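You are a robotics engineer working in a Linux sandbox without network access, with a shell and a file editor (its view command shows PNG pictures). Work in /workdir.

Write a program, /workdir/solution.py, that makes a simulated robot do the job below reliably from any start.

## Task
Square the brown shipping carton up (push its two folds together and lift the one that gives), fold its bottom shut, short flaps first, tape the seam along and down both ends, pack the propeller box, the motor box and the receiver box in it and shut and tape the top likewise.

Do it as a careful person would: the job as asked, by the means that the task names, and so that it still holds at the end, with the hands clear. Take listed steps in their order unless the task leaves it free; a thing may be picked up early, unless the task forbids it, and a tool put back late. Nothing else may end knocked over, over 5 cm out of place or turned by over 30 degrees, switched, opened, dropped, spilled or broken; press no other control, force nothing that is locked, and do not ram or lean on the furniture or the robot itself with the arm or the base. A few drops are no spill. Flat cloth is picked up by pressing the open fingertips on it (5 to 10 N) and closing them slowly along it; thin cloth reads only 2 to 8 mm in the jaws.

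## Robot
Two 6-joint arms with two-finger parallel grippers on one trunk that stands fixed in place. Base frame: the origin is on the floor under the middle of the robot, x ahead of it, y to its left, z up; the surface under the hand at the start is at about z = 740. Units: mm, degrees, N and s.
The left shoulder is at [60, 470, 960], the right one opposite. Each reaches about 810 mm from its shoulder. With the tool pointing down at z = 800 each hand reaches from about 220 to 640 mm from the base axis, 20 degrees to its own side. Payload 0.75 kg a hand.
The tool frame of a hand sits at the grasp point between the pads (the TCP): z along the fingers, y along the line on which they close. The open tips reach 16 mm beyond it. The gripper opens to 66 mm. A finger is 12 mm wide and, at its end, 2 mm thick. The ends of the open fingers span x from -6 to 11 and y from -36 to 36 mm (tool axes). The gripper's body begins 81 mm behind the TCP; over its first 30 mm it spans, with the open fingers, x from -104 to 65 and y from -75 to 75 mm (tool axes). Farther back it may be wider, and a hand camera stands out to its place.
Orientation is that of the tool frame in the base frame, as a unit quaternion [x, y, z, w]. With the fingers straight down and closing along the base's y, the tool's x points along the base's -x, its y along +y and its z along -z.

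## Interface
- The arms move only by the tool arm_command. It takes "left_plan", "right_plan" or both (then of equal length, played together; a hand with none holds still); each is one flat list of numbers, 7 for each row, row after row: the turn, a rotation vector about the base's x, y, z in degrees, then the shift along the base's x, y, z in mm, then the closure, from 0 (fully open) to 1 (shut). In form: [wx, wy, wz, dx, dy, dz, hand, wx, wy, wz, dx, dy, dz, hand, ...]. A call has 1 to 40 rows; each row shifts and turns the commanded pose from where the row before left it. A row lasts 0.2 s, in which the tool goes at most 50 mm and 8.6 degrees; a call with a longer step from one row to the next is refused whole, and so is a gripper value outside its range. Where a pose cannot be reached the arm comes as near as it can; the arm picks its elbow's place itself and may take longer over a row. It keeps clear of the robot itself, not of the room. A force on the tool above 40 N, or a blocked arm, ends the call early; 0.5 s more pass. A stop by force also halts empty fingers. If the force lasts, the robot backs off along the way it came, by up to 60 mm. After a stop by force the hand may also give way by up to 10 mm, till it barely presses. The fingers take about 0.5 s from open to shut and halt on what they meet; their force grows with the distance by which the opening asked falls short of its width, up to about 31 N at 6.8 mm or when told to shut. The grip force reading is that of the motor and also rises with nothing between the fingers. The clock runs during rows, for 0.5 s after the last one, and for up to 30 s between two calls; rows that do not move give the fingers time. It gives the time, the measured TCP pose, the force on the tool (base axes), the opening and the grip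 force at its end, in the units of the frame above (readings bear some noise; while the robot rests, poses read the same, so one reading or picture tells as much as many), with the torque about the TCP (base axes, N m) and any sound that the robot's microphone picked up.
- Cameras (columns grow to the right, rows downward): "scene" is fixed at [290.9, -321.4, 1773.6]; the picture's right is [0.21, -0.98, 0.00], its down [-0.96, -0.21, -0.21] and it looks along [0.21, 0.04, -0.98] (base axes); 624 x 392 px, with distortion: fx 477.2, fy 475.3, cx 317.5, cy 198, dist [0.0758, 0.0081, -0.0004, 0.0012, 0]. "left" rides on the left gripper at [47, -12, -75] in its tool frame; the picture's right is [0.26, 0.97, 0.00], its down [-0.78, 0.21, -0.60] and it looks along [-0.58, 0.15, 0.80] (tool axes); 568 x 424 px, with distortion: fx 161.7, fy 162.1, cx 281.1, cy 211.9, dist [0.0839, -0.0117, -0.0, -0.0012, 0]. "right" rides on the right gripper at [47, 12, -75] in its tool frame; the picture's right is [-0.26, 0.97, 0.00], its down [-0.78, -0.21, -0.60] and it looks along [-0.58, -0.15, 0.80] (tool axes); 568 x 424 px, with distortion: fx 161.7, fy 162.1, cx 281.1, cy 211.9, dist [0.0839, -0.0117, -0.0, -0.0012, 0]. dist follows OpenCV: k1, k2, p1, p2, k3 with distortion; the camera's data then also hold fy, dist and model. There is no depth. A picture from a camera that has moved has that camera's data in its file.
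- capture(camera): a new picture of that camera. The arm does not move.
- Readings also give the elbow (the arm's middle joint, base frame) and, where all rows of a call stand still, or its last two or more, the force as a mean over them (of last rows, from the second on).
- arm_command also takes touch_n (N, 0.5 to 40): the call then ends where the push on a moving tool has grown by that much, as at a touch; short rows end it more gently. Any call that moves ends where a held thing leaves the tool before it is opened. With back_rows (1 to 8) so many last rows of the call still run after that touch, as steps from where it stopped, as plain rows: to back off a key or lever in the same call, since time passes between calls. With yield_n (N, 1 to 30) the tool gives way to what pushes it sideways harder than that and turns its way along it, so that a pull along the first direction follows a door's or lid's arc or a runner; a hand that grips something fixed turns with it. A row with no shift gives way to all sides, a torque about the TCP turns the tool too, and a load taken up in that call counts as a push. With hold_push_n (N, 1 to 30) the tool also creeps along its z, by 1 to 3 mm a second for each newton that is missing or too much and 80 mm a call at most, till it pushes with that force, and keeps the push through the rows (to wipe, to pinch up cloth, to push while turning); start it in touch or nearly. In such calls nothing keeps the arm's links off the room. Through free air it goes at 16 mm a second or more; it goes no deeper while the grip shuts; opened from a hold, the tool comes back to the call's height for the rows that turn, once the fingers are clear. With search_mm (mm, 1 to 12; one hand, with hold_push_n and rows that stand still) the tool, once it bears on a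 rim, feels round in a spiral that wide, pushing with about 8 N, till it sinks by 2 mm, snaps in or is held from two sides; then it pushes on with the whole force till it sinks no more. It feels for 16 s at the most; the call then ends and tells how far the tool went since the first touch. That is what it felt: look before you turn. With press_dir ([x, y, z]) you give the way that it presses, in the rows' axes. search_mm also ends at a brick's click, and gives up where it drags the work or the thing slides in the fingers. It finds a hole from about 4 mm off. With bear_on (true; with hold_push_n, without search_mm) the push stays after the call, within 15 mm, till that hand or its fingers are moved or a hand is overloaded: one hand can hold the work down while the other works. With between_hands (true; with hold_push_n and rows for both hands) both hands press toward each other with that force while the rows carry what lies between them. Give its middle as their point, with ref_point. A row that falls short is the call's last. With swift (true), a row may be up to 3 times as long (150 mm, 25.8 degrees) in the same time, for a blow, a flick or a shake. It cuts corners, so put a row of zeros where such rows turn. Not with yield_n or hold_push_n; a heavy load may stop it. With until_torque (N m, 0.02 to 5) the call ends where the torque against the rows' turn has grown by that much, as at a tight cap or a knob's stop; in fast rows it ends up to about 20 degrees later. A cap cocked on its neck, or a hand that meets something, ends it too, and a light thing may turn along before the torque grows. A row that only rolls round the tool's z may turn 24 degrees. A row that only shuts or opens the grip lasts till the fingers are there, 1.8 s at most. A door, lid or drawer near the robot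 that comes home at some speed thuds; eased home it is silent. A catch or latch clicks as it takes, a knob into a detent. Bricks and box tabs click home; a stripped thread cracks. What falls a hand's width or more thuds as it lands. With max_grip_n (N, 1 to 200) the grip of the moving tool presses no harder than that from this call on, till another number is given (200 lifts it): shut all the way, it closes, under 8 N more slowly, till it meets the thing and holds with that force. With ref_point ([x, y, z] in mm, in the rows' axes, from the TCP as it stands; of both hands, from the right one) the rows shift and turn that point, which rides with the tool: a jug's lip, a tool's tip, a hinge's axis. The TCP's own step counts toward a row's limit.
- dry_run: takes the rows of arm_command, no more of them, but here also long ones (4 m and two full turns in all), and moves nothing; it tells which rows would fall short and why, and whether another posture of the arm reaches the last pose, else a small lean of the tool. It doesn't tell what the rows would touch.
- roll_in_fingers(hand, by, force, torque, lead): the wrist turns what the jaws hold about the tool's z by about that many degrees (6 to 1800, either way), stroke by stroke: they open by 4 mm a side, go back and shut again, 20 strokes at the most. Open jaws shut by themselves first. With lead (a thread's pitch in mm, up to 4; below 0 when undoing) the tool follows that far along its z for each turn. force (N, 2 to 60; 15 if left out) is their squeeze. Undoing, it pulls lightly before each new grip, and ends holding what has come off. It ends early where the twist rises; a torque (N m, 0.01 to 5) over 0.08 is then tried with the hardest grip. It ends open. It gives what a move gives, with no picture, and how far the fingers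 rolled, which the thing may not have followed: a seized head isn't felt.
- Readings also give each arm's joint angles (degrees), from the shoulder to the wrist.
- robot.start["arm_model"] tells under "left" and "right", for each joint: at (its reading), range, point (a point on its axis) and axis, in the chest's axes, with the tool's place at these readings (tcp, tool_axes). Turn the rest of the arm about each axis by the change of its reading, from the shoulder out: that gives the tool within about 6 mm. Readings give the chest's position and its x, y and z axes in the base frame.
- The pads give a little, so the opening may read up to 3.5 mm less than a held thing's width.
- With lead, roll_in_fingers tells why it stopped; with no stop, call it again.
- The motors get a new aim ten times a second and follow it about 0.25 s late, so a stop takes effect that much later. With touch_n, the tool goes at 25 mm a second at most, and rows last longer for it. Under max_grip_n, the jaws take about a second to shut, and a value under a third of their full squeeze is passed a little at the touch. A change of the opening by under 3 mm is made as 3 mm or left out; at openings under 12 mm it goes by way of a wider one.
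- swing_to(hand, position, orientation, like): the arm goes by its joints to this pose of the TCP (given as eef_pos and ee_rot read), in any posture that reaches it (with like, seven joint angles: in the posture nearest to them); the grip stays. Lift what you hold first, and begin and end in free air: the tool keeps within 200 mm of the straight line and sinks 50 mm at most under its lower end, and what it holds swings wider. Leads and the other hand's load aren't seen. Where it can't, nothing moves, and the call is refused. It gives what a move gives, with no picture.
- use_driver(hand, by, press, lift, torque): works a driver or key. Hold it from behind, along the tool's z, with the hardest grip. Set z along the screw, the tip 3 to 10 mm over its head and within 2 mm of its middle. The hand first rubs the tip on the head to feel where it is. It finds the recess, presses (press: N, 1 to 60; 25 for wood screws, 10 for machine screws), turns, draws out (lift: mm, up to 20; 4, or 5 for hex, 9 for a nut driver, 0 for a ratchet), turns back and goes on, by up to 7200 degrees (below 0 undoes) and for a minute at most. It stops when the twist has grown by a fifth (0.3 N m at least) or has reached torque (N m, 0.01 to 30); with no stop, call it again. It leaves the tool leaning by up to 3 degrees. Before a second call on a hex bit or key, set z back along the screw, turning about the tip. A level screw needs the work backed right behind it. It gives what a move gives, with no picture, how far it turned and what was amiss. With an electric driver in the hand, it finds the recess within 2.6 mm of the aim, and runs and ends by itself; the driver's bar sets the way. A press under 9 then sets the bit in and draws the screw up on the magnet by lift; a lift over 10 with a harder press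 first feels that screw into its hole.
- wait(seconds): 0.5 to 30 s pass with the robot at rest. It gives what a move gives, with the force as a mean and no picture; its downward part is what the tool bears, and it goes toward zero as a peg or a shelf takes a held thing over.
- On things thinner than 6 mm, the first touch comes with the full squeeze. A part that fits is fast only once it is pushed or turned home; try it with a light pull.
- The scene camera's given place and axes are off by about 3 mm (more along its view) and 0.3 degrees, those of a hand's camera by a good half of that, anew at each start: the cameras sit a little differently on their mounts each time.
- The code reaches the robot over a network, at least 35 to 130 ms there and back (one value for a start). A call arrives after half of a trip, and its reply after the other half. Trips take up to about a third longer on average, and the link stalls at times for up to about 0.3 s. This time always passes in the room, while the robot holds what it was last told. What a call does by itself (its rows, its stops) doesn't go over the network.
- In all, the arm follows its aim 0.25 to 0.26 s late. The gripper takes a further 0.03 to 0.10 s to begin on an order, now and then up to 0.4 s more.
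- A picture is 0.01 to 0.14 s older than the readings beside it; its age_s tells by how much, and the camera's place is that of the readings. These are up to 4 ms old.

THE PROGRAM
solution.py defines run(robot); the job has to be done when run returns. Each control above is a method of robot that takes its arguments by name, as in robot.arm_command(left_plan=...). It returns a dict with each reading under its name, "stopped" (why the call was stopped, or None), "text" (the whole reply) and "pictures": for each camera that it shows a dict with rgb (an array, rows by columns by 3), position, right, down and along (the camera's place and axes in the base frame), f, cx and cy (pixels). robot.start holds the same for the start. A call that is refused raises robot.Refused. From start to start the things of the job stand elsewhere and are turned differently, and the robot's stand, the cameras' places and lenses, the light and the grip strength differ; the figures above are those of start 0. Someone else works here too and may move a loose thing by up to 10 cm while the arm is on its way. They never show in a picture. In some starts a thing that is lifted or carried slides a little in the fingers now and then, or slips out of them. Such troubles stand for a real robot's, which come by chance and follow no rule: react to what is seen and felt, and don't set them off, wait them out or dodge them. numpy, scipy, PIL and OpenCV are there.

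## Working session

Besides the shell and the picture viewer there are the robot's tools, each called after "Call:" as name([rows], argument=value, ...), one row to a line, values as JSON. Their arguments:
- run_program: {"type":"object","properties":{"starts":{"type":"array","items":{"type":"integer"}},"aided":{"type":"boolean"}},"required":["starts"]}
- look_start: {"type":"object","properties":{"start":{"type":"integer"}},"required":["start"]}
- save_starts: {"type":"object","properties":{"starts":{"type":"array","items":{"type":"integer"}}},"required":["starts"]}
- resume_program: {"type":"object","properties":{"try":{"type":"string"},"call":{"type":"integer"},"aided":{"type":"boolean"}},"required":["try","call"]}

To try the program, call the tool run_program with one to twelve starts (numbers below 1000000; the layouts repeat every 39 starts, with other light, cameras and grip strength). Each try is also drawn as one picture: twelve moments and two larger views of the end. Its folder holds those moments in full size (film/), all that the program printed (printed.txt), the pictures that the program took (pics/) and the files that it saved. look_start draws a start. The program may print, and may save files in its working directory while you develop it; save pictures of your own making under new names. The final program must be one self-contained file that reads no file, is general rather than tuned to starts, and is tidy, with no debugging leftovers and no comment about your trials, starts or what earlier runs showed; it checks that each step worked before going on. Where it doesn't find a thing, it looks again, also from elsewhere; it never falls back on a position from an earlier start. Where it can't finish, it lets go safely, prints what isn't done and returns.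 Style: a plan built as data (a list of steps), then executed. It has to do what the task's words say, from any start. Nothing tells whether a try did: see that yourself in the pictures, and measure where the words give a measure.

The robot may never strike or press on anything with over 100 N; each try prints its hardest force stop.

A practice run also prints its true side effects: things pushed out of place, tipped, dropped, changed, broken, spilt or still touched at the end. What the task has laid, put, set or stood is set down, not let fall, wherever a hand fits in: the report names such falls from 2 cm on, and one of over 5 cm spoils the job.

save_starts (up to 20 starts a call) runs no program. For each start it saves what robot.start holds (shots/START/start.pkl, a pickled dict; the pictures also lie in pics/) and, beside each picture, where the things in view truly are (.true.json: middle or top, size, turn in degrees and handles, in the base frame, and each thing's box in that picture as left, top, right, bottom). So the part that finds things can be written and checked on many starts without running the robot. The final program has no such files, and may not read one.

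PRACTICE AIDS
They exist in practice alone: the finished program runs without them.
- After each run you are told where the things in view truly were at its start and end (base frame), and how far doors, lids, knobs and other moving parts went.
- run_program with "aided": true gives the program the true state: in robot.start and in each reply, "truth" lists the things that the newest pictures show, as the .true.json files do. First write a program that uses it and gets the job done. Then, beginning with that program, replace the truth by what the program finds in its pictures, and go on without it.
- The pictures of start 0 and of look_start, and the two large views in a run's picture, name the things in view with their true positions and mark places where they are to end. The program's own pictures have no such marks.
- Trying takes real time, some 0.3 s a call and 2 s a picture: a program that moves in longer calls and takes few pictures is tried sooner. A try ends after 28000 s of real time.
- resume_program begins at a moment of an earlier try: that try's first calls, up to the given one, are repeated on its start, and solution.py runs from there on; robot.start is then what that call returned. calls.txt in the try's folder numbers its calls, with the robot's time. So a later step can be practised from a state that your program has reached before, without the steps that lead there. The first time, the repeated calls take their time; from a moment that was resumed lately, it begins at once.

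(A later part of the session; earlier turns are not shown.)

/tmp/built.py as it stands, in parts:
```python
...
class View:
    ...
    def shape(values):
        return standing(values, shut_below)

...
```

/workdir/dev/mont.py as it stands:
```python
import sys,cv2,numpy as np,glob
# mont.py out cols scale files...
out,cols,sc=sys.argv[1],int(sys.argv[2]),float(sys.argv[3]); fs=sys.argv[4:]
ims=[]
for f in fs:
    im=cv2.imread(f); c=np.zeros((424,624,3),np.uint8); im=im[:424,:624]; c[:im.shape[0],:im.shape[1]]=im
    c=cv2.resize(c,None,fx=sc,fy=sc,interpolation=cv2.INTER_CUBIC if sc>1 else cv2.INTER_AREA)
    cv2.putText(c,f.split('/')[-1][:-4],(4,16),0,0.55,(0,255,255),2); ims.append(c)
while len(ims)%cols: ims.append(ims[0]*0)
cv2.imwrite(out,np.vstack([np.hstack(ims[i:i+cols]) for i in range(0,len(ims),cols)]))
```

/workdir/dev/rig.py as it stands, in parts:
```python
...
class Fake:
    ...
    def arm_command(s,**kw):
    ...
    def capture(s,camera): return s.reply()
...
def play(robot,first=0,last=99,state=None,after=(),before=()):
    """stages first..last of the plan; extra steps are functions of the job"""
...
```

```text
truly, at the end (base frame, mm): brown shipping carton middle [392.0, -27.0, 792.0], turned -20.0 degrees; brown shipping carton back wall middle [338.0, -192.0, 792.0], turned to 92.1 degrees (shut 90.0, open 0.0); brown shipping carton back top flap middle [353.0, -152.0, 843.0], turned to 90.2 degrees (shut 90.0, open 0.0); brown shipping carton left top flap middle [291.0, -81.0, 835.0], turned to 95.7 degrees (shut 90.0, open 0.0); brown shipping carton right top flap middle [439.0, -138.0, 837.0], turned to 93.4 degrees (shut 90.0, open 0.0); red tape gun middle [500.0, -601.0, 769.0], turned -1.0 degrees; brown shipping carton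 front top flap middle [377.0, -68.0, 843.0], turned to 90.4 degrees (shut 90.0, open 0.0)
truly, parts that move: brown shipping carton back bottom flap turns from 90 (shut) to 0 (open) degrees: 0 at the start, -61.5 to 90.4 on the way, 90 at the end; brown shipping carton back wall turns from 90 (shut) to 0 (open) degrees: 178 at the start, 45 to 178 on the way, 92.1 at the end; brown shipping carton front bottom flap turns from 90 (shut) to 0 (open) degrees: 0 at the start, -7.7 to 90.3 on the way, 90 at the end; brown shipping carton left bottom flap turns from 90 (shut) to 0 (open) degrees: 0 at the start, 0 to 155.7 on the way, 89.8 at the end; brown shipping carton left wall turns from 90 (shut) to 0 (open) degrees: 2 at the start, 2 to 135 on the way, 87.9 at the end; brown shipping carton back top flap turns from 90 (shut) to 0 (open) degrees: 0 at the start, -60.9 to 90.4 on the way, 90.2 at the end; brown shipping carton front top flap turns from 90 (shut) to 0 (open) degrees: 0 at the start, -60.3 to 90.4 on the way, 90.4 at the end; brown shipping carton left top flap turns from 90 (shut) to 0 (open) degrees: 0 at the start, -1.3 to 163.2 on the way, 95.7 at the end
Done: calibrate the arms
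Done: find the things
Done: make room
Done: set the boxes aside
Done: open the flat carton
Done: square the carton up
Done: fold the bottom's short flaps
Done: shut and tape the bottom
Done: turn the carton over
Done: spread the top's long flaps
Done: pack the propeller box
pack the motor box: stopped in row 4 (left hand): the held thing left the tool; the commanded pose is now the measured one
pack the motor box: the motor box does not go down into the carton
Done: pack the motor box
Done: push the two boxes together
pack the receiver box: the fingers came down on the receiver box
pack the receiver box: stopped in row 4 (left hand): the held thing left the tool; the commanded pose is now the measured one
Done: pack the receiver box
Done: fold the top's short flaps
Done: shut and tape the top
Done: put the tape gun back and clear the hands

start 250: the program ran to its end; ended at 1013 s after 539 calls; force stops 0; side effects: none; picture: runs/121_start250/film.png
truly, at the start (base frame, mm): brown shipping carton middle [445.0, -147.0, 742.0], turned -95.0 degrees; propeller box middle [420.0, 71.0, 757.0], turned 91.0 degrees; brown shipping carton inside top [401.0, -143.0, 828.0], turned -95.0 degrees; motor box middle [560.0, 254.0, 760.0], turned 120.0 degrees; receiver box middle [617.0, 50.0, 755.0], turned 80.0 degrees; brown shipping carton left bottom flap middle [359.0, -104.0, 749.0], turned to 0.0 degrees (shut 90.0, open 0.0); brown shipping carton front bottom flap middle [352.0, -139.0, 742.0], turned to 0.0 degrees (shut 90.0, open 0.0); brown shipping carton left wall middle [448.0, -112.0, 749.0], turned to 2.0 degrees (shut 90.0, open 0.0); brown shipping carton back bottom flap middle [338.0, -308.0, 752.0], turned to 0.0 degrees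 (shut 90.0, open 0.0); brown shipping carton back wall middle [431.0, -316.0, 752.0], turned to 178.0 degrees (shut 90.0, open 0.0); brown shipping carton left top flap middle [538.0, -120.0, 749.0], turned to 0.0 degrees (shut 90.0, open 0.0); brown shipping carton front top flap middle [539.0, -155.0, 742.0], turned to 0.0 degrees (shut 90.0, open 0.0); brown shipping carton back top flap middle [525.0, -324.0, 752.0], turned to 0.0 degrees (shut 90.0, open 0.0)
truly, at the end (base frame, mm): brown shipping carton middle [421.0, -22.0, 792.0], turned -20.0 degrees; brown shipping carton back wall middle [368.0, -187.0, 792.0], turned to 92.2 degrees (shut 90.0, open 0.0); brown shipping carton back top flap middle [382.0, -147.0, 843.0], turned to 90.1 degrees (shut 90.0, open 0.0); brown shipping carton left top flap middle [321.0, -76.0, 836.0], turned to 93.6 degrees (shut 90.0, open 0.0); red tape gun middle [521.0, -571.0, 769.0], turned 16.0 degrees; brown shipping carton right top flap middle [468.0, -133.0, 837.0], turned to 93.1 degrees (shut 90.0, open 0.0)
truly, parts that move: brown shipping carton left bottom flap turns from 90 (shut) to 0 (open) degrees: 0 at the start, -1.3 to 158.5 on the way, 89.8 at the end; brown shipping carton front bottom flap turns from 90 (shut) to 0 (open) degrees: 0 at the start, -6.9 to 90.4 on the way, 90 at the end; brown shipping carton left wall turns from 90 (shut) to 0 (open) degrees: 2 at the start, 2 to 135 on the way, 87.8 at the end; brown shipping carton back bottom flap turns from 90 (shut) to 0 (open) degrees: 0 at the start, -61.5 to 90.4 on the way, 90 at the end; brown shipping carton back wall turns from 90 (shut) to 0 (open) degrees: 178 at the start, 45 to 178 on the way, 92.2 at the end; brown shipping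 carton left top flap turns from 90 (shut) to 0 (open) degrees: 0 at the start, -1 to 159.2 on the way, 93.6 at the end; brown shipping carton front top flap turns from 90 (shut) to 0 (open) degrees: 0 at the start, -65.2 to 90.4 on the way, 90.4 at the end; brown shipping carton back top flap turns from 90 (shut) to 0 (open) degrees: 0 at the start, -65.5 to 90.4 on the way, 90.1 at the end
Done: calibrate the arms
Done: find the things
Done: make room
Done: set the boxes aside
Done: open the flat carton
Done: square the carton up
fold the bottom's short flaps: the carton shears
fold the bottom's short flaps: the left hand cannot reach [ 483.  159. 1039.]
Done: fold the bottom's short flaps
Done: shut and tape the bottom
Done: turn the carton over
Done: spread the top's long flaps
Done: pack the propeller box
Done: pack the motor box
Done: push the two boxes together
Done: pack the receiver box
Done: fold the top's short flaps
Done: shut and tape the top
Done: put the tape gun back and clear the hands

start 251: the program ran to its end; ended at 86 s after 57 calls; force stops 5, the hardest at 41 N; side effects: spares motors is still touched; picture: runs/121_start251/film.png
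truly, at the start (base frame, mm): brown shipping carton middle [466.0, -110.0, 742.0], turned -71.0 degrees; propeller box middle [450.0, 97.0, 757.0], turned 18.0 degrees; brown shipping carton inside top [424.0, -125.0, 828.0], turned -71.0 degrees; motor box middle [419.0, 249.0, 760.0], turned -151.0 degrees; receiver box middle [604.0, 183.0, 755.0], turned -37.0 degrees; brown shipping carton left bottom flap middle [370.0, -106.0, 749.0], turned to 0.0 degrees (shut 90.0, open 0.0); brown shipping carton front bottom flap middle [378.0, -141.0, 742.0], turned to 0.0 degrees (shut 90.0, open 0.0); brown shipping carton left wall middle [455.0, -77.0, 749.0], turned to 2.0 degrees (shut 90.0, open 0.0); brown shipping carton back bottom flap middle [433.0, -301.0, 752.0], turned to 0.0 degrees (shut 90.0, open 0.0); brown shipping carton back wall middle [521.0, -271.0, 752.0], turned to 178.0 degrees (shut 90.0, open 0.0); brown shipping carton left top flap middle [540.0, -48.0, 749.0], turned to 0.0 degrees (shut 90.0, open 0.0); brown shipping carton front top flap middle [555.0, -80.0, 742.0], turned to 0.0 degrees (shut 90.0, open 0.0); brown shipping carton back top flap middle [610.0, -241.0, 752.0], turned to 0.0 degrees (shut 90.0, open 0.0)
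truly, at the end (base frame, mm): brown shipping carton middle [466.0, -110.0, 742.0], turned -71.0 degrees; propeller box middle [450.0, 97.0, 757.0], turned 18.0 degrees; brown shipping carton inside top [424.0, -125.0, 828.0], turned -71.0 degrees; motor box middle [334.0, 290.0, 760.0], turned 0.0 degrees; receiver box middle [604.0, 183.0, 755.0], turned -37.0 degrees; brown shipping carton back bottom flap middle [433.0, -301.0, 752.0], turned to 0.0 degrees (shut 90.0, open 0.0); brown shipping carton right bottom flap middle [448.0, -333.0, 745.0], turned to -0.0 degrees (shut 90.0, open 0.0); brown shipping carton left wall middle [455.0, -77.0, 749.0], turned to 2.0 degrees (shut 90.0, open 0.0); brown shipping carton left top flap middle [540.0, -48.0, 749.0], turned to 0.0 degrees (shut 90.0, open 0.0); brown shipping carton left bottom flap middle [370.0, -106.0, 749.0], turned to 0.0 degrees (shut 90.0, open 0.0); red tape gun middle [536.0, -522.0, 769.0], turned 21.0 degrees; brown shipping carton front top flap middle [555.0, -80.0, 742.0], turned to 0.0 degrees (shut 90.0, open 0.0); brown shipping carton front bottom flap middle [378.0, -141.0, 742.0], turned to 0.0 degrees (shut 90.0, open 0.0); brown shipping carton back wall middle [521.0, -271.0, 752.0], turned to 178.0 degrees (shut 90.0, open 0.0)
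truly, parts that move: brown shipping carton left bottom flap turns from 90 (shut) to 0 (open) degrees: 0 at the start, 0 to 0 on the way, 0 at the end; brown shipping carton front bottom flap turns from 90 (shut) to 0 (open) degrees: 0 at the start, 0 to 0 on the way, 0 at the end; brown shipping carton left wall turns from 90 (shut) to 0 (open) degrees: 2 at the start, 2 to 2 on the way, 2 at the end; brown shipping carton back bottom flap turns from 90 (shut) to 0 (open) degrees: 0 at the start, 0 to 0 on the way, 0 at the end; brown shipping carton back wall turns from 90 (shut) to 0 (open) degrees: 178 at the start, 178 to 178 on the way, 178 at the end; brown shipping carton left top flap turns from 90 (shut) to 0 (open) degrees: 0 at the start, 0 to 0 on the way, 0 at the end; brown shipping carton front top flap turns from 90 (shut) to 0 (open) degrees: 0 at the start, 0 to 0 on the way, 0 at the end; brown shipping carton back top flap turns from 90 (shut) to 0 (open) degrees: 0 at the start, 0 to 0 on the way, 0 at the end
Done: calibrate the arms
Done: find the things
Done: make room
set the boxes aside: stopped in row 3 (left hand): the force on the tool passed its limit at 40 N (the readings are from after the stop); the commanded pose is now the measured one
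set the boxes aside: stopped in row 4 (left hand): the force on the tool passed its limit at 40 N (the readings are from after the stop); the commanded pose is now the measured one
set the boxes aside: stopped in row 4 (left hand): the force on the tool passed its limit at 40 N (the readings are from after the stop); the commanded pose is now the measured one
set the boxes aside: stopped in row 4 (left hand): the force on the tool passed its limit at 41 N (the readings are from after the stop); the commanded pose is now the measured one
Not done: set the boxes aside; open the flat carton; square the carton up; fold the bottom's short flaps; shut and tape the bottom; turn the carton over; spread the top's long flaps; pack the propeller box; pack the motor box; push the two boxes together; pack the receiver box; fold the top's short flaps; shut and tape the top; put the tape gun back and clear the hands

start 252: the program ran to its end; ended at 869 s after 474 calls; force stops 0; side effects: none; picture: runs/121_start252/film.png
truly, at the start (base frame, mm): propeller box middle [399.0, 107.0, 757.0], turned 74.0 degrees; brown shipping carton inside top [379.0, -150.0, 828.0], turned -111.0 degrees; motor box middle [306.0, 102.0, 760.0], turned 93.0 degrees; receiver box middle [524.0, 64.0, 755.0], turned -119.0 degrees; brown shipping carton back wall middle [359.0, -325.0, 752.0], turned to 178.0 degrees (shut 90.0, open 0.0); brown shipping carton back top flap middle [446.0, -359.0, 752.0], turned to 0.0 degrees (shut 90.0, open 0.0); brown shipping carton back bottom flap middle [272.0, -291.0, 752.0], turned to 0.0 degrees (shut 90.0, open 0.0); brown shipping carton front top flap middle [508.0, -201.0, 742.0], turned to 0.0 degrees (shut 90.0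, open 0.0); brown shipping carton left wall middle [434.0, -134.0, 749.0], turned to 2.0 degrees (shut 90.0, open 0.0); brown shipping carton left top flap middle [518.0, -167.0, 749.0], turned to 0.0 degrees (shut 90.0, open 0.0); brown shipping carton front bottom flap middle [334.0, -132.0, 742.0], turned to 0.0 degrees (shut 90.0, open 0.0); brown shipping carton left bottom flap middle [350.0, -101.0, 749.0], turned to 0.0 degrees (shut 90.0, open 0.0); leaflet middle [764.0, -237.0, 873.0], turned -92.0 degrees; red tape gun middle [530.0, -598.0, 769.0], turned 25.0 degrees
truly, at the end (base frame, mm): brown shipping carton middle [389.0, -23.0, 792.0], turned -19.0 degrees; brown shipping carton back wall middle [338.0, -189.0, 792.0], turned to 92.2 degrees (shut 90.0, open 0.0); brown shipping carton back top flap middle [352.0, -148.0, 843.0], turned to 90.2 degrees (shut 90.0, open 0.0); brown shipping carton right top flap middle [437.0, -133.0, 837.0], turned to 93.0 degrees (shut 90.0, open 0.0); brown shipping carton left top flap middle [290.0, -78.0, 835.0], turned to 94.8 degrees (shut 90.0, open 0.0)
truly, parts that move: brown shipping carton back wall turns from 90 (shut) to 0 (open) degrees: 178 at the start, 45 to 178 on the way, 92.2 at the end; brown shipping carton back top flap turns from 90 (shut) to 0 (open) degrees: 0 at the start, -62.7 to 90.4 on the way, 90.2 at the end; brown shipping carton back bottom flap turns from 90 (shut) to 0 (open) degrees: 0 at the start, -61.5 to 90.4 on the way, 90 at the end; brown shipping carton front top flap turns from 90 (shut) to 0 (open) degrees: 0 at the start, -62.6 to 90.4 on the way, 90.4 at the end; brown shipping carton left wall turns from 90 (shut) to 0 (open) degrees: 2 at the start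, 2 to 135 on the way, 87.8 at the end; brown shipping carton left top flap turns from 90 (shut) to 0 (open) degrees: 0 at the start, -1.3 to 161.5 on the way, 94.8 at the end; brown shipping carton front bottom flap turns from 90 (shut) to 0 (open) degrees: 0 at the start, -7.4 to 90.4 on the way, 90 at the end; brown shipping carton left bottom flap turns from 90 (shut) to 0 (open) degrees: 0 at the start, -3.5 to 158.6 on the way, 89.8 at the end
Done: calibrate the arms
Done: find the things
Done: make room
Done: set the boxes aside
Done: open the flat carton
Done: square the carton up
Done: fold the bottom's short flaps
Done: shut and tape the bottom
Done: turn the carton over
Done: spread the top's long flaps
Done: pack the propeller box
Done: pack the motor box
Done: push the two boxes together
Done: pack the receiver box
Done: fold the top's short flaps
Done: shut and tape the top
Done: put the tape gun back and clear the hands

start 253: the program ran to its end; ended at 894 s after 485 calls; force stops 0; side effects: none; picture: runs/121_start253/film.png
truly, at the start (base frame, mm): brown shipping carton middle [388.0, -232.0, 742.0], turned -64.0 degrees; propeller box middle [390.0, 180.0, 757.0], turned -94.0 degrees; brown shipping carton inside top [348.0, -251.0, 828.0], turned -64.0 degrees; motor box middle [323.0, -34.0, 760.0], turned 45.0 degrees; receiver box middle [631.0, 69.0, 755.0], turned -146.0 degrees; brown shipping carton front bottom flap middle [303.0, -273.0, 742.0], turned to 0.0 degrees (shut 90.0, open 0.0); brown shipping carton left bottom flap middle [292.0, -240.0, 749.0], turned to 0.0 degrees (shut 90.0, open 0.0); brown shipping carton left wall middle [372.0, -200.0, 749.0], turned to 2.0 degrees (shut 90.0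, open 0.0); brown shipping carton back bottom flap middle [378.0, -425.0, 752.0], turned to 0.0 degrees (shut 90.0, open 0.0); brown shipping carton back wall middle [463.0, -384.0, 752.0], turned to 178.0 degrees (shut 90.0, open 0.0); brown shipping carton left top flap middle [453.0, -160.0, 749.0], turned to 0.0 degrees (shut 90.0, open 0.0); brown shipping carton front top flap middle [472.0, -190.0, 742.0], turned to 0.0 degrees (shut 90.0, open 0.0); brown shipping carton back top flap middle [547.0, -343.0, 752.0], turned to 0.0 degrees (shut 90.0, open 0.0); leaflet middle [742.0, -264.0, 873.0], turned -86.0 degrees
truly, at the end (base frame, mm): brown shipping carton middle [393.0, -25.0, 792.0], turned -20.0 degrees; brown shipping carton back wall middle [340.0, -190.0, 792.0], turned to 92.1 degrees (shut 90.0, open 0.0); brown shipping carton back top flap middle [354.0, -150.0, 843.0], turned to 90.1 degrees (shut 90.0, open 0.0); brown shipping carton right top flap middle [440.0, -136.0, 837.0], turned to 93.3 degrees (shut 90.0, open 0.0); brown shipping carton left top flap middle [293.0, -79.0, 838.0], turned to 92.0 degrees (shut 90.0, open 0.0)
truly, parts that move: brown shipping carton front bottom flap turns from 90 (shut) to 0 (open) degrees: 0 at the start, -7 to 90.3 on the way, 90 at the end; brown shipping carton left bottom flap turns from 90 (shut) to 0 (open) degrees: 0 at the start, -1 to 155.1 on the way, 89.7 at the end; brown shipping carton left wall turns from 90 (shut) to 0 (open) degrees: 2 at the start, 2 to 135 on the way, 87.9 at the end; brown shipping carton back bottom flap turns from 90 (shut) to 0 (open) degrees: 0 at the start, -60.2 to 90.4 on the way, 90 at the end; brown shipping carton back wall turns from 90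 (shut) to 0 (open) degrees: 178 at the start, 45 to 178 on the way, 92.1 at the end; brown shipping carton left top flap turns from 90 (shut) to 0 (open) degrees: 0 at the start, -1.3 to 157.1 on the way, 92 at the end; brown shipping carton front top flap turns from 90 (shut) to 0 (open) degrees: 0 at the start, -62.4 to 90.4 on the way, 90.3 at the end; brown shipping carton back top flap turns from 90 (shut) to 0 (open) degrees: 0 at the start, -62.5 to 90.4 on the way, 90.1 at the end
Done: calibrate the arms
Done: find the things
Done: make room
Done: set the boxes aside
Done: open the flat carton
Done: square the carton up
Done: fold the bottom's short flaps
Done: shut and tape the bottom
Done: turn the carton over
Done: spread the top's long flaps
Done: pack the propeller box
Done: pack the motor box
Done: push the two boxes together
Done: pack the receiver box
Done: fold the top's short flaps
Done: shut and tape the top
Done: put the tape gun back and clear the hands

start 254: the program ran to its end; ended at 862 s after 472 calls; force stops 0; side effects: none; picture: runs/121_start254/film.png
truly, at the start (base frame, mm): brown shipping carton middle [369.0, 26.0, 742.0], turned -88.0 degrees; propeller box middle [461.0, 244.0, 757.0], turned 28.0 degrees; brown shipping carton inside top [325.0, 25.0, 828.0], turned -88.0 degrees; motor box middle [336.0, 242.0, 760.0], turned 80.0 degrees; receiver box middle [619.0, 235.0, 755.0], turned -159.0 degrees; brown shipping carton front bottom flap middle [276.0, 23.0, 742.0], turned to 0.0 degrees (shut 90.0, open 0.0); brown shipping carton left bottom flap middle [278.0, 58.0, 749.0], turned to 0.0 degrees (shut 90.0, open 0.0); brown shipping carton back bottom flap middle [282.0, -147.0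, 752.0], turned to 0.0 degrees (shut 90.0, open 0.0); brown shipping carton left wall middle [368.0, 62.0, 749.0], turned to 2.0 degrees (shut 90.0, open 0.0); brown shipping carton back wall middle [376.0, -143.0, 752.0], turned to 178.0 degrees (shut 90.0, open 0.0); brown shipping carton left top flap middle [458.0, 65.0, 749.0], turned to 0.0 degrees (shut 90.0, open 0.0); brown shipping carton front top flap middle [463.0, 30.0, 742.0], turned to 0.0 degrees (shut 90.0, open 0.0); brown shipping carton back top flap middle [470.0, -140.0, 752.0], turned to 0.0 degrees (shut 90.0, open 0.0)
truly, at the end (base frame, mm): brown shipping carton middle [390.0, -15.0, 792.0], turned -19.0 degrees; brown shipping carton back wall middle [339.0, -181.0, 792.0], turned to 92.2 degrees (shut 90.0, open 0.0); brown shipping carton back top flap middle [353.0, -140.0, 843.0], turned to 90.1 degrees (shut 90.0, open 0.0); red tape gun middle [477.0, -472.0, 769.0], turned -13.0 degrees; brown shipping carton right top flap middle [439.0, -125.0, 837.0], turned to 93.0 degrees (shut 90.0, open 0.0); brown shipping carton left top flap middle [291.0, -71.0, 837.0], turned to 92.6 degrees (shut 90.0, open 0.0)
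truly, parts that move: brown shipping carton front bottom flap turns from 90 (shut) to 0 (open) degrees: 0 at the start, -7.2 to 90.4 on the way, 90 at the end; brown shipping carton left bottom flap turns from 90 (shut) to 0 (open) degrees: 0 at the start, -1.4 to 158.7 on the way, 89.8 at the end; brown shipping carton back bottom flap turns from 90 (shut) to 0 (open) degrees: 0 at the start, -67.2 to 90.4 on the way, 90 at the end; brown shipping carton left wall turns from 90 (shut) to 0 (open) degrees: 2 at the start, 2 to 135 on the way, 87.8 at the end; brown shipping carton back wall turns from 90 (shut) to 0 (open) degrees: 178 at the start, 45 to 178 on the way, 92.2 at the end; brown shipping carton left top flap turns from 90 (shut) to 0 (open) degrees: 0 at the start, -1.3 to 157.8 on the way, 92.6 at the end; brown shipping carton front top flap turns from 90 (shut) to 0 (open) degrees: 0 at the start, -65.7 to 90.4 on the way, 90.3 at the end; brown shipping carton back top flap turns from 90 (shut) to 0 (open) degrees: 0 at the start, -64.9 to 90.4 on the way, 90.1 at the end
Done: calibrate the arms
Done: find the things
Done: make room
Done: set the boxes aside
Done: open the flat carton
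Done: square the carton up
Done: fold the bottom's short flaps
Done: shut and tape the bottom
Done: turn the carton over
Done: spread the top's long flaps
Done: pack the propeller box
Done: pack the motor box
Done: push the two boxes together
Done: pack the receiver box
Done: fold the top's short flaps
Done: shut and tape the top
Done: put the tape gun back and clear the hands
```

```bash
cd /workdir && cut -c1-260 runs/121_start251/calls.txt | tail -36; ls runs/121_start251/pics | tail -12; ls runs/121_start251/film
```

```text
22 31.9 s arm_command
23 32.1 s capture
24 32.4 s capture
25 38.8 s arm_command
26 38.8 s capture
27 40.2 s arm_command
28 41.0 s arm_command
29 42.2 s arm_command
30 43.9 s arm_command
31 45.6 s arm_command
32 51.2 s arm_command
33 52.5 s arm_command
34 53.9 s arm_command
35 55.1 s arm_command
36 56.2 s arm_command
37 57.4 s arm_command
38 59.7 s arm_command
39 60.5 s arm_command
40 61.7 s arm_command
41 63.1 s arm_command
42 64.4 s arm_command
43 65.6 s arm_command
44 67.9 s arm_command
45 68.7 s arm_command
46 70.1 s arm_command
47 71.5 s arm_command
48 72.6 s arm_command
49 75.0 s arm_command
50 75.9 s arm_command
51 77.0 s arm_command
52 78.5 s arm_command
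53 79.6 s arm_command
54 82.0 s arm_command
55 82.9 s arm_command
56 84.3 s arm_command
57 85.7 s arm_command
021_right.json
021_right.png
024_left.json
024_left.png
025_right.json
025_right.png
027_scene.json
027_scene.png
028_scene.json
028_scene.png
031_left.json
031_left.png
00_0s.png
01_3s.png
02_9s.png
03_22s.png
04_29s.png
05_32s.png
06_39s.png
07_51s.png
08_56s.png
09_68s.png
10_75s.png
11_86s.png
```

View /workdir/runs/121_start251/film.png

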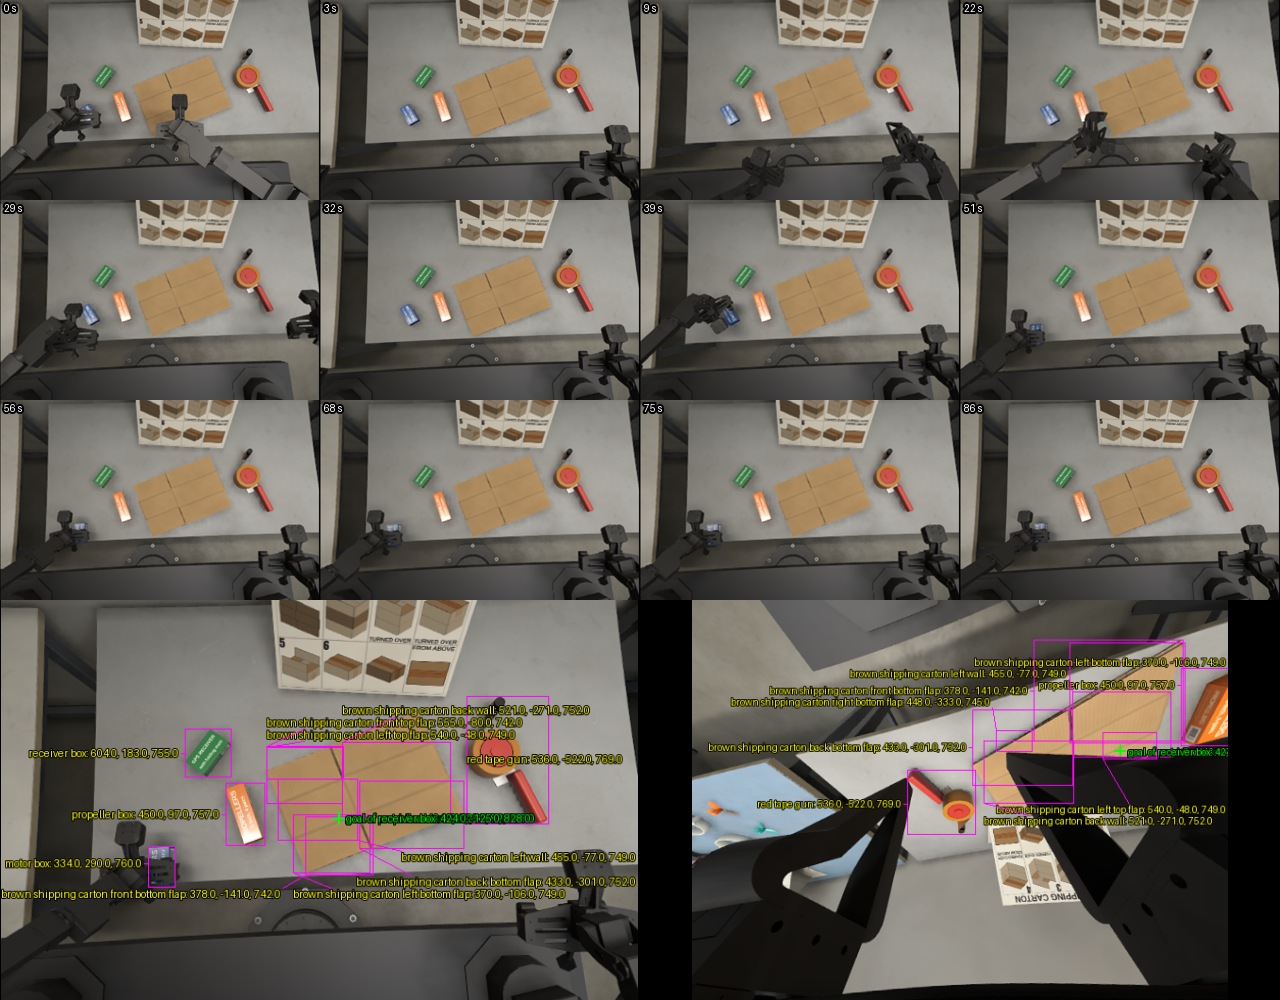

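```bash
cd /workdir && grep -n "def play" -A42 dev/rig.py | cut -c1-200; cat > solution.py <<'EOF'
import sys; sys.path.insert(0,'/workdir/dev')
from rig import *
def run(robot): play(robot,0,3)
EOF
```

```text
98:def play(robot,first=0,last=99,state=None,after=(),before=()):
99-    """stages first..last of the plan; extra steps are functions of the job"""
100-    import job as J
101-    if not isinstance(robot,Fake): sys.stdout=open('log.txt','w',buffering=1)
102-    if state:
103-        job=pickle.load(open('/workdir/runs/'+state,'rb')); rb=Count(robot,job.robot); job.robot=job.body.robot=job.eyes.robot=rb
104-    else: rb=Count(robot); job=J.Job(rb)
105-    Count.job=job
106-    try:
107-        for f in before: f(job)
108-        for i,st in list(enumerate(J.PLAN))[first:last+1]:
109-            print('####',i,st.title)
110-            if not J.perform(job,st):
111-                print('FAILED',st.title)
112-                with suppress(Trouble): job.recover()
113-                return job
114-            if not isinstance(robot,Fake): pickle.dump(job,open(f'{i}_{rb.n}.pkl','wb'))
115-        for f in after: f(job)
116-        print('ALL DONE')
117-    except Exception: print('CRASH',traceback.format_exc()[-900:])
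118-    return job
119-def draw(view,solids,error=np.zeros(6),found=None,sc=2):
120-    import eye
121-    im=cv2.resize(np.clip(view.rgb,0,255).astype(np.uint8)[:,:,::-1],None,fx=sc,fy=sc,interpolation=cv2.INTER_CUBIC)
122-    i,w,r=eye.rim(solids,4); P=np.einsum('ni,nij->nj',w,solids[i]); o=view.place+error[:3]
123-    ok=(eye.entry(solids,o,P-o)>0.995)&((P-o)@view.axes[:,2]>.4*norm(P-o,axis=1))
124-    for u in view.pixels(P[ok],error): cv2.circle(im,tuple(int(x) for x in (u+.5)*sc),0,(255,0,0),1)
125-    if found is not None:
126-        for u in found[1]: cv2.circle(im,tuple(int(x) for x in (u+.5)*sc),2,(0,0,255),-1)
127-    return im
128-def things(path):
129-    import json
130-    d=json.load(open(path)); d=d['things'] if isinstance(d,dict) else d
131-    return {t['name'].replace('brown shipping carton','c').strip():t for t in d}
```

Call:
run_program(starts=[251], aided=true)

```text
start 251: the program ran to its end; ended at 95 s after 66 calls; force stops 0; side effects: none; picture: runs/122_start251/film.png
truly, at the start (base frame, mm): brown shipping carton middle [466.0, -110.0, 742.0], turned -71.0 degrees; propeller box middle [450.0, 97.0, 757.0], turned 18.0 degrees; brown shipping carton inside top [424.0, -125.0, 828.0], turned -71.0 degrees; motor box middle [419.0, 249.0, 760.0], turned -151.0 degrees; receiver box middle [604.0, 183.0, 755.0], turned -37.0 degrees; brown shipping carton left bottom flap middle [370.0, -106.0, 749.0], turned to 0.0 degrees (shut 90.0, open 0.0); brown shipping carton front bottom flap middle [378.0, -141.0, 742.0], turned to 0.0 degrees (shut 90.0, open 0.0); brown shipping carton left wall middle [455.0, -77.0, 749.0], turned to 2.0 degrees (shut 90.0, open 0.0); brown shipping carton back bottom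 flap middle [433.0, -301.0, 752.0], turned to 0.0 degrees (shut 90.0, open 0.0); brown shipping carton back wall middle [521.0, -271.0, 752.0], turned to 178.0 degrees (shut 90.0, open 0.0); brown shipping carton left top flap middle [540.0, -48.0, 749.0], turned to 0.0 degrees (shut 90.0, open 0.0); brown shipping carton front top flap middle [555.0, -80.0, 742.0], turned to 0.0 degrees (shut 90.0, open 0.0); brown shipping carton back top flap middle [610.0, -241.0, 752.0], turned to 0.0 degrees (shut 90.0, open 0.0)
truly, at the end (base frame, mm): propeller box middle [460.0, 295.0, 757.0], turned 0.0 degrees; brown shipping carton inside top [424.0, -125.0, 828.0], turned -71.0 degrees; motor box middle [330.0, 293.0, 760.0], turned 1.0 degrees; receiver box middle [595.0, 297.0, 755.0], turned 1.0 degrees; brown shipping carton back bottom flap middle [433.0, -301.0, 752.0], turned to 0.0 degrees (shut 90.0, open 0.0); brown shipping carton right bottom flap middle [448.0, -333.0, 745.0], turned to -0.0 degrees (shut 90.0, open 0.0); red tape gun middle [536.0, -522.0, 769.0], turned 21.0 degrees; brown shipping carton back wall middle [521.0, -271.0, 752.0], turned to 178.0 degrees (shut 90.0, open 0.0); brown shipping carton front bottom flap middle [378.0, -141.0, 742.0], turned to 0.0 degrees (shut 90.0, open 0.0)
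truly, parts that move: brown shipping carton left bottom flap turns from 90 (shut) to 0 (open) degrees: 0 at the start, 0 to 0 on the way, 0 at the end; brown shipping carton front bottom flap turns from 90 (shut) to 0 (open) degrees: 0 at the start, 0 to 0 on the way, 0 at the end; brown shipping carton left wall turns from 90 (shut) to 0 (open) degrees: 2 at the start, 2 to 2 on the way, 2 at the end; brown shipping carton back bottom flap turns from 90 (shut) to 0 (open) degrees: 0 at the start, 0 to 0 on the way, 0 at the end; brown shipping carton back wall turns from 90 (shut) to 0 (open) degrees: 178 at the start, 178 to 178 on the way, 178 at the end; brown shipping carton left top flap turns from 90 (shut) to 0 (open) degrees: 0 at the start, 0 to 0 on the way, 0 at the end; brown shipping carton front top flap turns from 90 (shut) to 0 (open) degrees: 0 at the start, 0 to 0 on the way, 0 at the end; brown shipping carton back top flap turns from 90 (shut) to 0 (open) degrees: 0 at the start, 0 to 0 on the way, 0 at the end
```

```bash
cd /workdir && awk '/#### 3/{f=1} f' runs/122_start251/log.txt | grep -v cand | cut -c1-150 | head -50; cat > solution.py <<'EOF'
def run(robot):
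    s=robot.start
    print({k:s[k] for k in ('time_s','left_eef_pos','left_ee_rot','left_wrist_force','left_width','left_joint angles')})
    r=robot.capture(camera='left')
    print([ (t['name'],t.get('centre'),t.get('yaw'),t.get('tilt')) for t in r['truth'] if 'motor' in t['name']])
    r=robot.capture(camera='scene')
    print([ (t['name'],t.get('centre'),t.get('yaw'),t.get('tilt')) for t in r['truth'] if 'motor' in t['name']])
    for i in range(8):
        r=robot.arm_command(left_plan=[0,0,0,0,0,-2,1])
        print(r['left_eef_pos'],r['left_wrist_force'],r['stopped'])
EOF
```

```text
#### 3 set the boxes aside
== clear_table
[25 39s]  L p[426 248 836] e[1 4 -6] r[0 0 0] F[-7 4 3] w66
[26 40s]  L p[425 246 839] e[0 2 -3] r[0 0 0] F[4 -2 -4] w66
   box motor box [427.2 243.6  27.7] [[419.0, 249.0, 760.0], -151.0]
[28 42s]  L p[426 244 802] e[-1 1 0] r[0 0 0] F[0 0 3] w66
[29 43s]  L p[428 243 772] e[0 -1 0] r[0 0 0] F[2 -1 3] w66
[30 44s]  L p[426 243 772] e[-1 -1 0] r[0 0 0] F[-4 2 3] w46
[31 46s]  L p[427 243 839] e[-1 0 -3] r[0 0 0] F[3 -1 -6] w46
[32 52s]  L p[340 290 838] e[1 0 1] r[0 0 0] F[8 -4 -4] w46
[33 53s]  L p[338 290 786] e[-1 0 0] r[0 0 0] F[2 -1 2] w46
[34 54s]  L p[339 290 778] e[0 0 6] r[0 0 0] F[-8 6 28] w46
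[35 55s]  L p[337 290 771] e[-2 0 -1] r[0 0 0] F[-2 1 4] w66
[36 57s]  L p[339 288 843] e[0 -2 1] r[0 0 0] F[-1 0 -7] w66
[37 59s]  L p[453 93 835] e[-1 0 -2] r[0 0 0] F[-9 10 0] w66
   box propeller box [456.3  91.8  17. ] [[450.0, 97.0, 757.0], 18.0]
[39 60s]  L p[455 91 795] e[-1 0 -2] r[1 0 0] F[0 0 3] w66
[40 61s]  L p[456 93 792] e[-1 1 -5] r[0 1 0] F[9 -11 -4] w66
[41 62s]  L p[456 94 793] e[-1 2 -4] r[1 0 0] F[1 -1 -4] w66
[42 64s]  L p[457 91 770] e[1 -1 3] r[0 0 0] F[2 -1 3] w66
[43 65s]  L p[458 91 770] e[1 -1 3] r[0 0 0] F[-5 4 4] w43
[44 66s]  L p[456 92 833] e[-1 0 -4] r[0 0 0] F[0 0 -6] w43
[45 68s]  L p[468 289 833] e[0 -1 1] r[0 0 0] F[9 -5 -3] w43
[46 70s]  L p[470 289 784] e[2 -1 3] r[0 0 0] F[2 0 3] w43
[47 71s]  L p[470 290 770] e[2 0 3] r[0 0 0] F[0 -1 12] w43
[48 72s]  L p[470 290 768] e[2 0 1] r[0 0 0] F[1 -2 4] w66
[49 74s]  L p[469 290 837] e[1 0 0] r[0 0 0] F[-1 -1 -5] w66
[50 76s]  L p[608 179 832] e[0 1 0] r[0 0 0] F[-14 7 1] w66
   box receiver box [612.8 175.7 141.9] [[604.0, 183.0, 755.0], -37.0]
[52 77s]  L p[614 176 792] e[1 0 0] r[0 0 0] F[-11 6 3] w66
[53 79s]  L p[613 176 762] e[0 0 0] r[0 0 0] F[3 -1 3] w66
[54 80s]  L p[613 176 762] e[0 0 0] r[0 0 0] F[-14 7 2] w53
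[55 81s]  L p[611 176 822] e[-1 0 -10] r[1 1 0] F[2 -2 -7] w53
[56 83s]  L p[602 290 819] e[-2 0 -8] r[0 1 0] F[14 -6 -5] w53
[57 84s]  L p[604 290 826] e[0 0 -1] r[0 0 0] F[12 -6 -5] w53
[58 86s]  L p[606 290 783] e[2 0 7] r[0 0 0] F[3 -1 3] w53
[59 87s]  L p[604 290 776] e[0 0 0] r[0 0 0] F[-1 1 2] w53
[60 88s]  L p[605 291 762] e[1 1 0] r[0 0 0] F[-10 4 4] w53
[61 90s]  L p[606 289 763] e[2 -1 1] r[0 0 0] F[-9 4 2] w66
[62 91s]  L p[604 290 828] e[0 0 -4] r[0 0 0] F[1 0 -6] w66
== table_clear
[63 95s]  L p[238 440 1054] e[-2 0 4] r[0 -1 0] F[3 -1 4] w66
   box propeller box [469.3 289.8   0.1] [[460.0, 295.0, 757.0], 0.0]
   box motor box [336.2 288.1   0.4] [[330.0, 293.0, 760.0], 1.0]
   box receiver box [600.4 291.5   1.3] [[595.0, 297.0, 755.0], 1.0]
ALL DONE
```

Call:
resume_program(try="121_start251", call=33, aided=true)

```text
start 251: the program ran to its end; ended at 59 s after 10 calls; force stops 1, the hardest at 40 N; side effects: spares motors is still touched; picture: runs/123_start251/film.png
truly, at the start (base frame, mm): brown shipping carton middle [466.0, -110.0, 742.0], turned -71.0 degrees; propeller box middle [450.0, 97.0, 757.0], turned 18.0 degrees; brown shipping carton inside top [424.0, -125.0, 828.0], turned -71.0 degrees; motor box middle [419.0, 249.0, 760.0], turned -151.0 degrees; receiver box middle [604.0, 183.0, 755.0], turned -37.0 degrees; brown shipping carton left bottom flap middle [370.0, -106.0, 749.0], turned to 0.0 degrees (shut 90.0, open 0.0); brown shipping carton front bottom flap middle [378.0, -141.0, 742.0], turned to 0.0 degrees (shut 90.0, open 0.0); brown shipping carton left wall middle [455.0, -77.0, 749.0], turned to 2.0 degrees (shut 90.0, open 0.0); brown shipping carton back bottom flap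 middle [433.0, -301.0, 752.0], turned to 0.0 degrees (shut 90.0, open 0.0); brown shipping carton back wall middle [521.0, -271.0, 752.0], turned to 178.0 degrees (shut 90.0, open 0.0); brown shipping carton left top flap middle [540.0, -48.0, 749.0], turned to 0.0 degrees (shut 90.0, open 0.0); brown shipping carton front top flap middle [555.0, -80.0, 742.0], turned to 0.0 degrees (shut 90.0, open 0.0); brown shipping carton back top flap middle [610.0, -241.0, 752.0], turned to 0.0 degrees (shut 90.0, open 0.0)
truly, at the end (base frame, mm): propeller box middle [450.0, 97.0, 757.0], turned 18.0 degrees; brown shipping carton inside top [424.0, -125.0, 828.0], turned -71.0 degrees; motor box middle [335.0, 289.0, 760.0], turned 0.0 degrees; receiver box middle [604.0, 183.0, 755.0], turned -37.0 degrees; brown shipping carton back bottom flap middle [433.0, -301.0, 752.0], turned to 0.0 degrees (shut 90.0, open 0.0); brown shipping carton right bottom flap middle [448.0, -333.0, 745.0], turned to -0.0 degrees (shut 90.0, open 0.0); brown shipping carton left wall middle [455.0, -77.0, 749.0], turned to 2.0 degrees (shut 90.0, open 0.0); brown shipping carton left top flap middle [540.0, -48.0, 749.0], turned to 0.0 degrees (shut 90.0, open 0.0); brown shipping carton left bottom flap middle [370.0, -106.0, 749.0], turned to 0.0 degrees (shut 90.0, open 0.0); red tape gun middle [536.0, -522.0, 769.0], turned 21.0 degrees; brown shipping carton front top flap middle [555.0, -80.0, 742.0], turned to 0.0 degrees (shut 90.0, open 0.0); brown shipping carton front bottom flap middle [378.0, -141.0, 742.0], turned to 0.0 degrees (shut 90.0, open 0.0); brown shipping carton back wall middle [521.0, -271.0, 752.0], turned to 178.0 degrees (shut 90.0, open 0.0)
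truly, parts that move: brown shipping carton left bottom flap turns from 90 (shut) to 0 (open) degrees: 0 at the start, 0 to 0 on the way, 0 at the end; brown shipping carton front bottom flap turns from 90 (shut) to 0 (open) degrees: 0 at the start, 0 to 0 on the way, 0 at the end; brown shipping carton left wall turns from 90 (shut) to 0 (open) degrees: 2 at the start, 2 to 2 on the way, 2 at the end; brown shipping carton back bottom flap turns from 90 (shut) to 0 (open) degrees: 0 at the start, 0 to 0 on the way, 0 at the end; brown shipping carton back wall turns from 90 (shut) to 0 (open) degrees: 178 at the start, 178 to 178 on the way, 178 at the end; brown shipping carton left top flap turns from 90 (shut) to 0 (open) degrees: 0 at the start, 0 to 0 on the way, 0 at the end; brown shipping carton front top flap turns from 90 (shut) to 0 (open) degrees: 0 at the start, 0 to 0 on the way, 0 at the end; brown shipping carton back top flap turns from 90 (shut) to 0 (open) degrees: 0 at the start, 0 to 0 on the way, 0 at the end
{'time_s': 52.5, 'left_eef_pos': [337.5, 298.0, 792.7], 'left_ee_rot': [0.031, 0.996, 0.024, 0.079], 'left_wrist_force': [-4.8, 3.3, 27.8], 'left_width': 46.6, 'left_joint angles': [36.4, 14.6, 0.0, 130.4, -15.0, 30.0, 45.4]}
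[('motor box', [334.0, 290.0, 760.0], 0.0, 0)]
[('motor box', [334.0, 290.0, 760.0], 0.0, 0)]
[338.4, 297.8, 790.5] [-6.0, 3.4, 29.8] None
[338.7, 297.6, 789.7] [-6.3, 3.5, 31.4] None
[339.2, 297.6, 788.9] [-8.0, 5.7, 34.4] None
[339.7, 297.5, 788.2] [-8.5, 4.9, 37.4] None
[339.8, 297.0, 787.2] [-0.8, 1.3, 1.2] stopped in row 1 (left hand): the force on the tool passed its limit at 40 N (the readings are from after the stop); the commanded pose is now the measured one
[339.8, 297.0, 787.3] [-1.7, 0.2, 2.2] None
[339.9, 297.0, 787.3] [-2.5, 1.6, 9.8] None
[340.3, 296.9, 787.2] [-6.1, 2.8, 19.7] None
```

```bash
cd /workdir && ls runs/123_start251/pics; sed -n 1,22p runs/122_start251/log.txt | grep -v "^\[" | cut -c1-220; python3 dev/mont.py /tmp/m.png 2 1.2 runs/123_start251/pics/*left.png runs/121_start251/pics/031_left.png
```

```text
042_left.json
042_left.png
043_scene.json
043_scene.png
#### 0 calibrate the arms
== calibrate
   blank [ 468.6 -110.1  -71.1] [466.0, -110.0, 742.0] -71.0
   bundle [-0.1 -0.4  0.  -1.9 -2.9 -2.2 -1.  -0.2 -0.   0.5  0.6  1.7  0.5 -1.1 -1.7 -0.1 -0.1 -0.3  2.  -3.9 -0.3] 0.33119250113160004 11
#### 1 find the things
== survey
   edges [304. 304. 296.] [400. 400. 400.] leaflet [ 746. -212.  -95.]
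   blank [ 470.5 -114.1  -71.3] [466.0, -110.0, 742.0] -71.0
   gun 0 [ 534.9 -527.1   21.8] 1.01 [[536.0, -522.0, 769.0], 21.0, 0]
      cand [454.5  92.6  18.8] 0.66 0.26 0.7
   box propeller box [454.5  92.6  18.8] [[450.0, 97.0, 757.0], 18.0]
      cand [424.7 243.8  29.3] 0.93 0.88 0.97
   box motor box [424.7 243.8  29.3] [[419.0, 249.0, 760.0], -151.0]
      cand [608.8 177.9 142.5] 0.91 0.95 0.98
```

View /tmp/m.png

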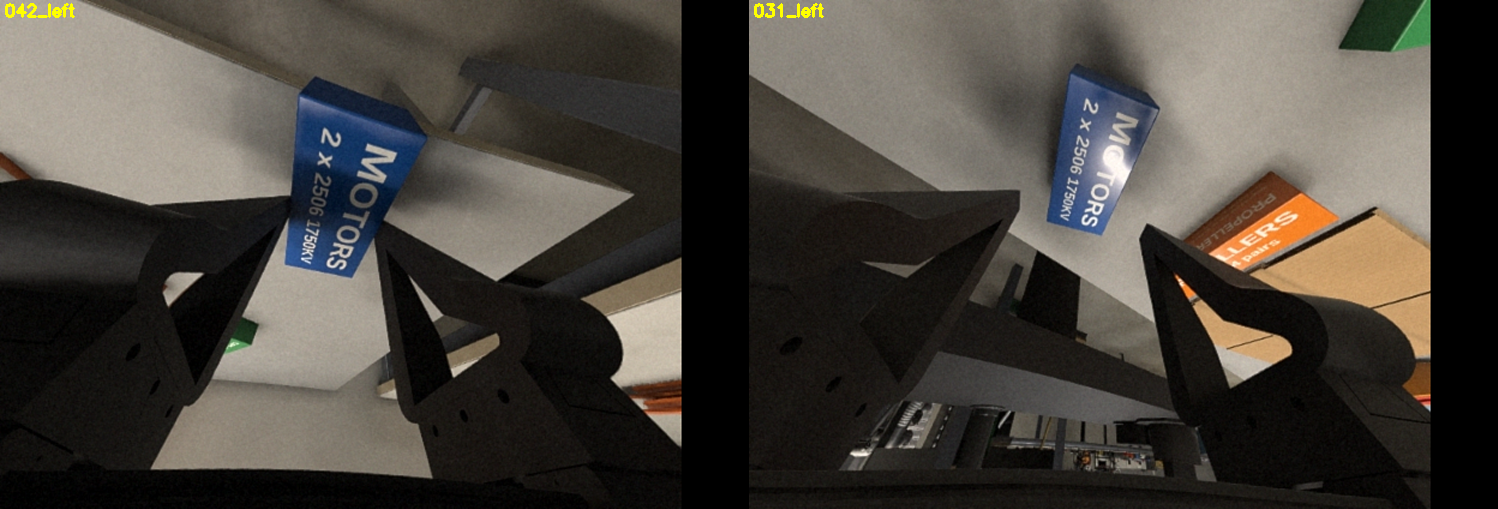

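```bash
cd /workdir && cat runs/121_start243/printed.txt | head -12; ls runs/121_start243/pics/*.png | xargs -n1 basename | tr '\n' ' ' | cut -c1-2600; echo; ls runs/120_start239/pics/*.png | xargs -n1 basename | tr '\n' ' ' | cut -c1-1800
```

```text
Done: calibrate the arms
Done: find the things
Done: make room
Done: set the boxes aside
Done: open the flat carton
Done: square the carton up
Done: fold the bottom's short flaps
shut and tape the bottom: it did not work
Done: shut and tape the bottom
Done: turn the carton over
Done: spread the top's long flaps
Done: pack the propeller box
000_left.png 000_right.png 000_scene.png 002_scene.png 003_scene.png 006_left.png 007_right.png 009_left.png 010_right.png 013_left.png 014_right.png 016_left.png 017_right.png 020_left.png 021_right.png 024_left.png 025_right.png 027_scene.png 028_scene.png 030_left.png 032_left.png 035_left.png 049_left.png 065_left.png 079_scene.png 080_scene.png 081_scene.png 082_scene.png 091_scene.png 121_scene.png 125_scene.png 131_scene.png 135_scene.png 138_scene.png 145_left.png 146_right.png 148_left.png 149_right.png 156_scene.png 158_scene.png 165_scene.png 168_scene.png 181_scene.png 183_right.png 190_right.png 193_right.png 197_right.png 199_right.png 202_right.png 204_right.png 206_right.png 208_right.png 210_right.png 212_right.png 215_right.png 217_right.png 220_right.png 222_right.png 224_right.png 226_right.png 228_right.png 230_right.png 232_right.png 234_right.png 236_right.png 238_right.png 240_right.png 243_right.png 245_right.png 247_right.png 249_right.png 259_right.png 263_scene.png 264_scene.png 266_left.png 268_left.png 270_left.png 275_scene.png 286_scene.png 289_right.png 295_right.png 299_right.png 303_right.png 305_right.png 307_right.png 309_right.png 311_right.png 313_right.png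 315_right.png 317_right.png 320_right.png 323_right.png 325_right.png 327_right.png 329_right.png 331_right.png 333_right.png 335_right.png 337_right.png 339_right.png 341_right.png 343_right.png 345_right.png 347_right.png 349_right.png 359_right.png 363_scene.png 364_scene.png 366_left.png 369_right.png 375_scene.png 387_scene.png 390_scene.png 396_scene.png 400_left.png 407_scene.png 416_scene.png 417_scene.png 419_left.png 428_scene.png 436_scene.png 437_scene.png 440_scene.png 450_left.png 456_scene.png 463_scene.png 464_scene.png 466_scene.png 474_scene.png 478_scene.png 489_scene.png 492_scene.png 501_scene.png 504_scene.png 517_scene.png 519_right.png 525_right.png 528_right.png 532_right.png 534_right.png 536_right.png 538_right.png 540_right.png 542_right.png 544_right.png 546_right.png 550_right.png 552_right.png 554_right.png 556_right.png 558_right.png 560_right.png 562_right.png 564_right.png 566_right.png 568_right.png 570_right.png 572_right.png 574_right.png 576_right.png 578_right.png 587_right.png 590_scene.png 591_scene.png 593_left.png 596_right.png 598_scene.png 599_scene.png 

000_left.png 000_right.png 000_scene.png 003_scene.png 004_scene.png 008_left.png 009_right.png 011_left.png 012_right.png 015_left.png 016_right.png 018_left.png 019_right.png 022_left.png 023_right.png 026_left.png 027_right.png 030_scene.png 031_scene.png 044_scene.png 046_left.png 063_left.png 079_left.png 094_scene.png 095_scene.png 097_left.png 099_scene.png 100_scene.png 111_scene.png 124_scene.png 135_scene.png 137_scene.png 143_scene.png 146_scene.png 149_scene.png 157_scene.png 160_scene.png 163_scene.png 164_scene.png 168_scene.png 175_left.png 176_right.png 178_left.png 179_right.png 183_scene.png 187_scene.png 190_scene.png 193_scene.png 205_scene.png 208_scene.png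 212_scene.png 214_scene.png 217_scene.png 219_scene.png 221_scene.png 225_scene.png 227_right.png 233_right.png 237_right.png 242_right.png 244_right.png 246_right.png 248_right.png 250_right.png 252_right.png 254_right.png 256_right.png 259_right.png 262_right.png 264_right.png 266_right.png 268_right.png 270_right.png 272_right.png 274_right.png 276_right.png 278_right.png 280_right.png 282_right.png 284_right.png 286_right.png 288_right.png 298_right.png 302_scene.png 305_scene.png 310_scene.png 313_scene.png 315_scene.png 319_scene.png 321_right.png 326_right.png 329_right.png 333_right.png 336_right.png 338_right.png 340_right.png 342_right.png 344_right.png 346_right.png 348_right.png 351_right.png 353_right.png 355_right.png 357_right.png 359_right.png 361_right.png 363_right.png 365_right.png 367_right.png 370_right.png 372_right.png 374_right.png 376_right.png 378_right.png 380_right.png 382_right.png 391_right.png 394_scene.png 395_scene.png 397_left.png 400_right.png 405_scene.png 408_scene.png 417_scene.png 423_scene.png 427_scene.png 435_scene.png 437_left.png 445_scene.png 452_scene
```

```bash
cd /workdir && P=runs/121_start243/pics; Q=runs/120_start239/pics; python3 - <<'EOF'
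import cv2,numpy as np
P='/workdir/runs/121_start243/pics/';Q='/workdir/runs/120_start239/pics/'
def crop(f):
    im=cv2.imread(f); h,w=im.shape[:2]
    if 'scene' in f: im=im[60:330,110:470]
    im=cv2.resize(im,(540,405),interpolation=cv2.INTER_CUBIC); cv2.putText(im,f[-21:].replace('/pics/',' '),(4,18),0,.6,(0,255,255),2); return im
fs=[P+x+'.png' for x in ('264_scene','266_left','268_left','270_left','364_scene','366_left','369_right')]+[Q+'302_scene.png',Q+'395_scene.png']
ims=[crop(f) for f in fs]
cv2.imwrite('/tmp/m.png',np.vstack([np.hstack(ims[i:i+3]) for i in (0,3,6)]))
EOF
```

```text
(no output)
```

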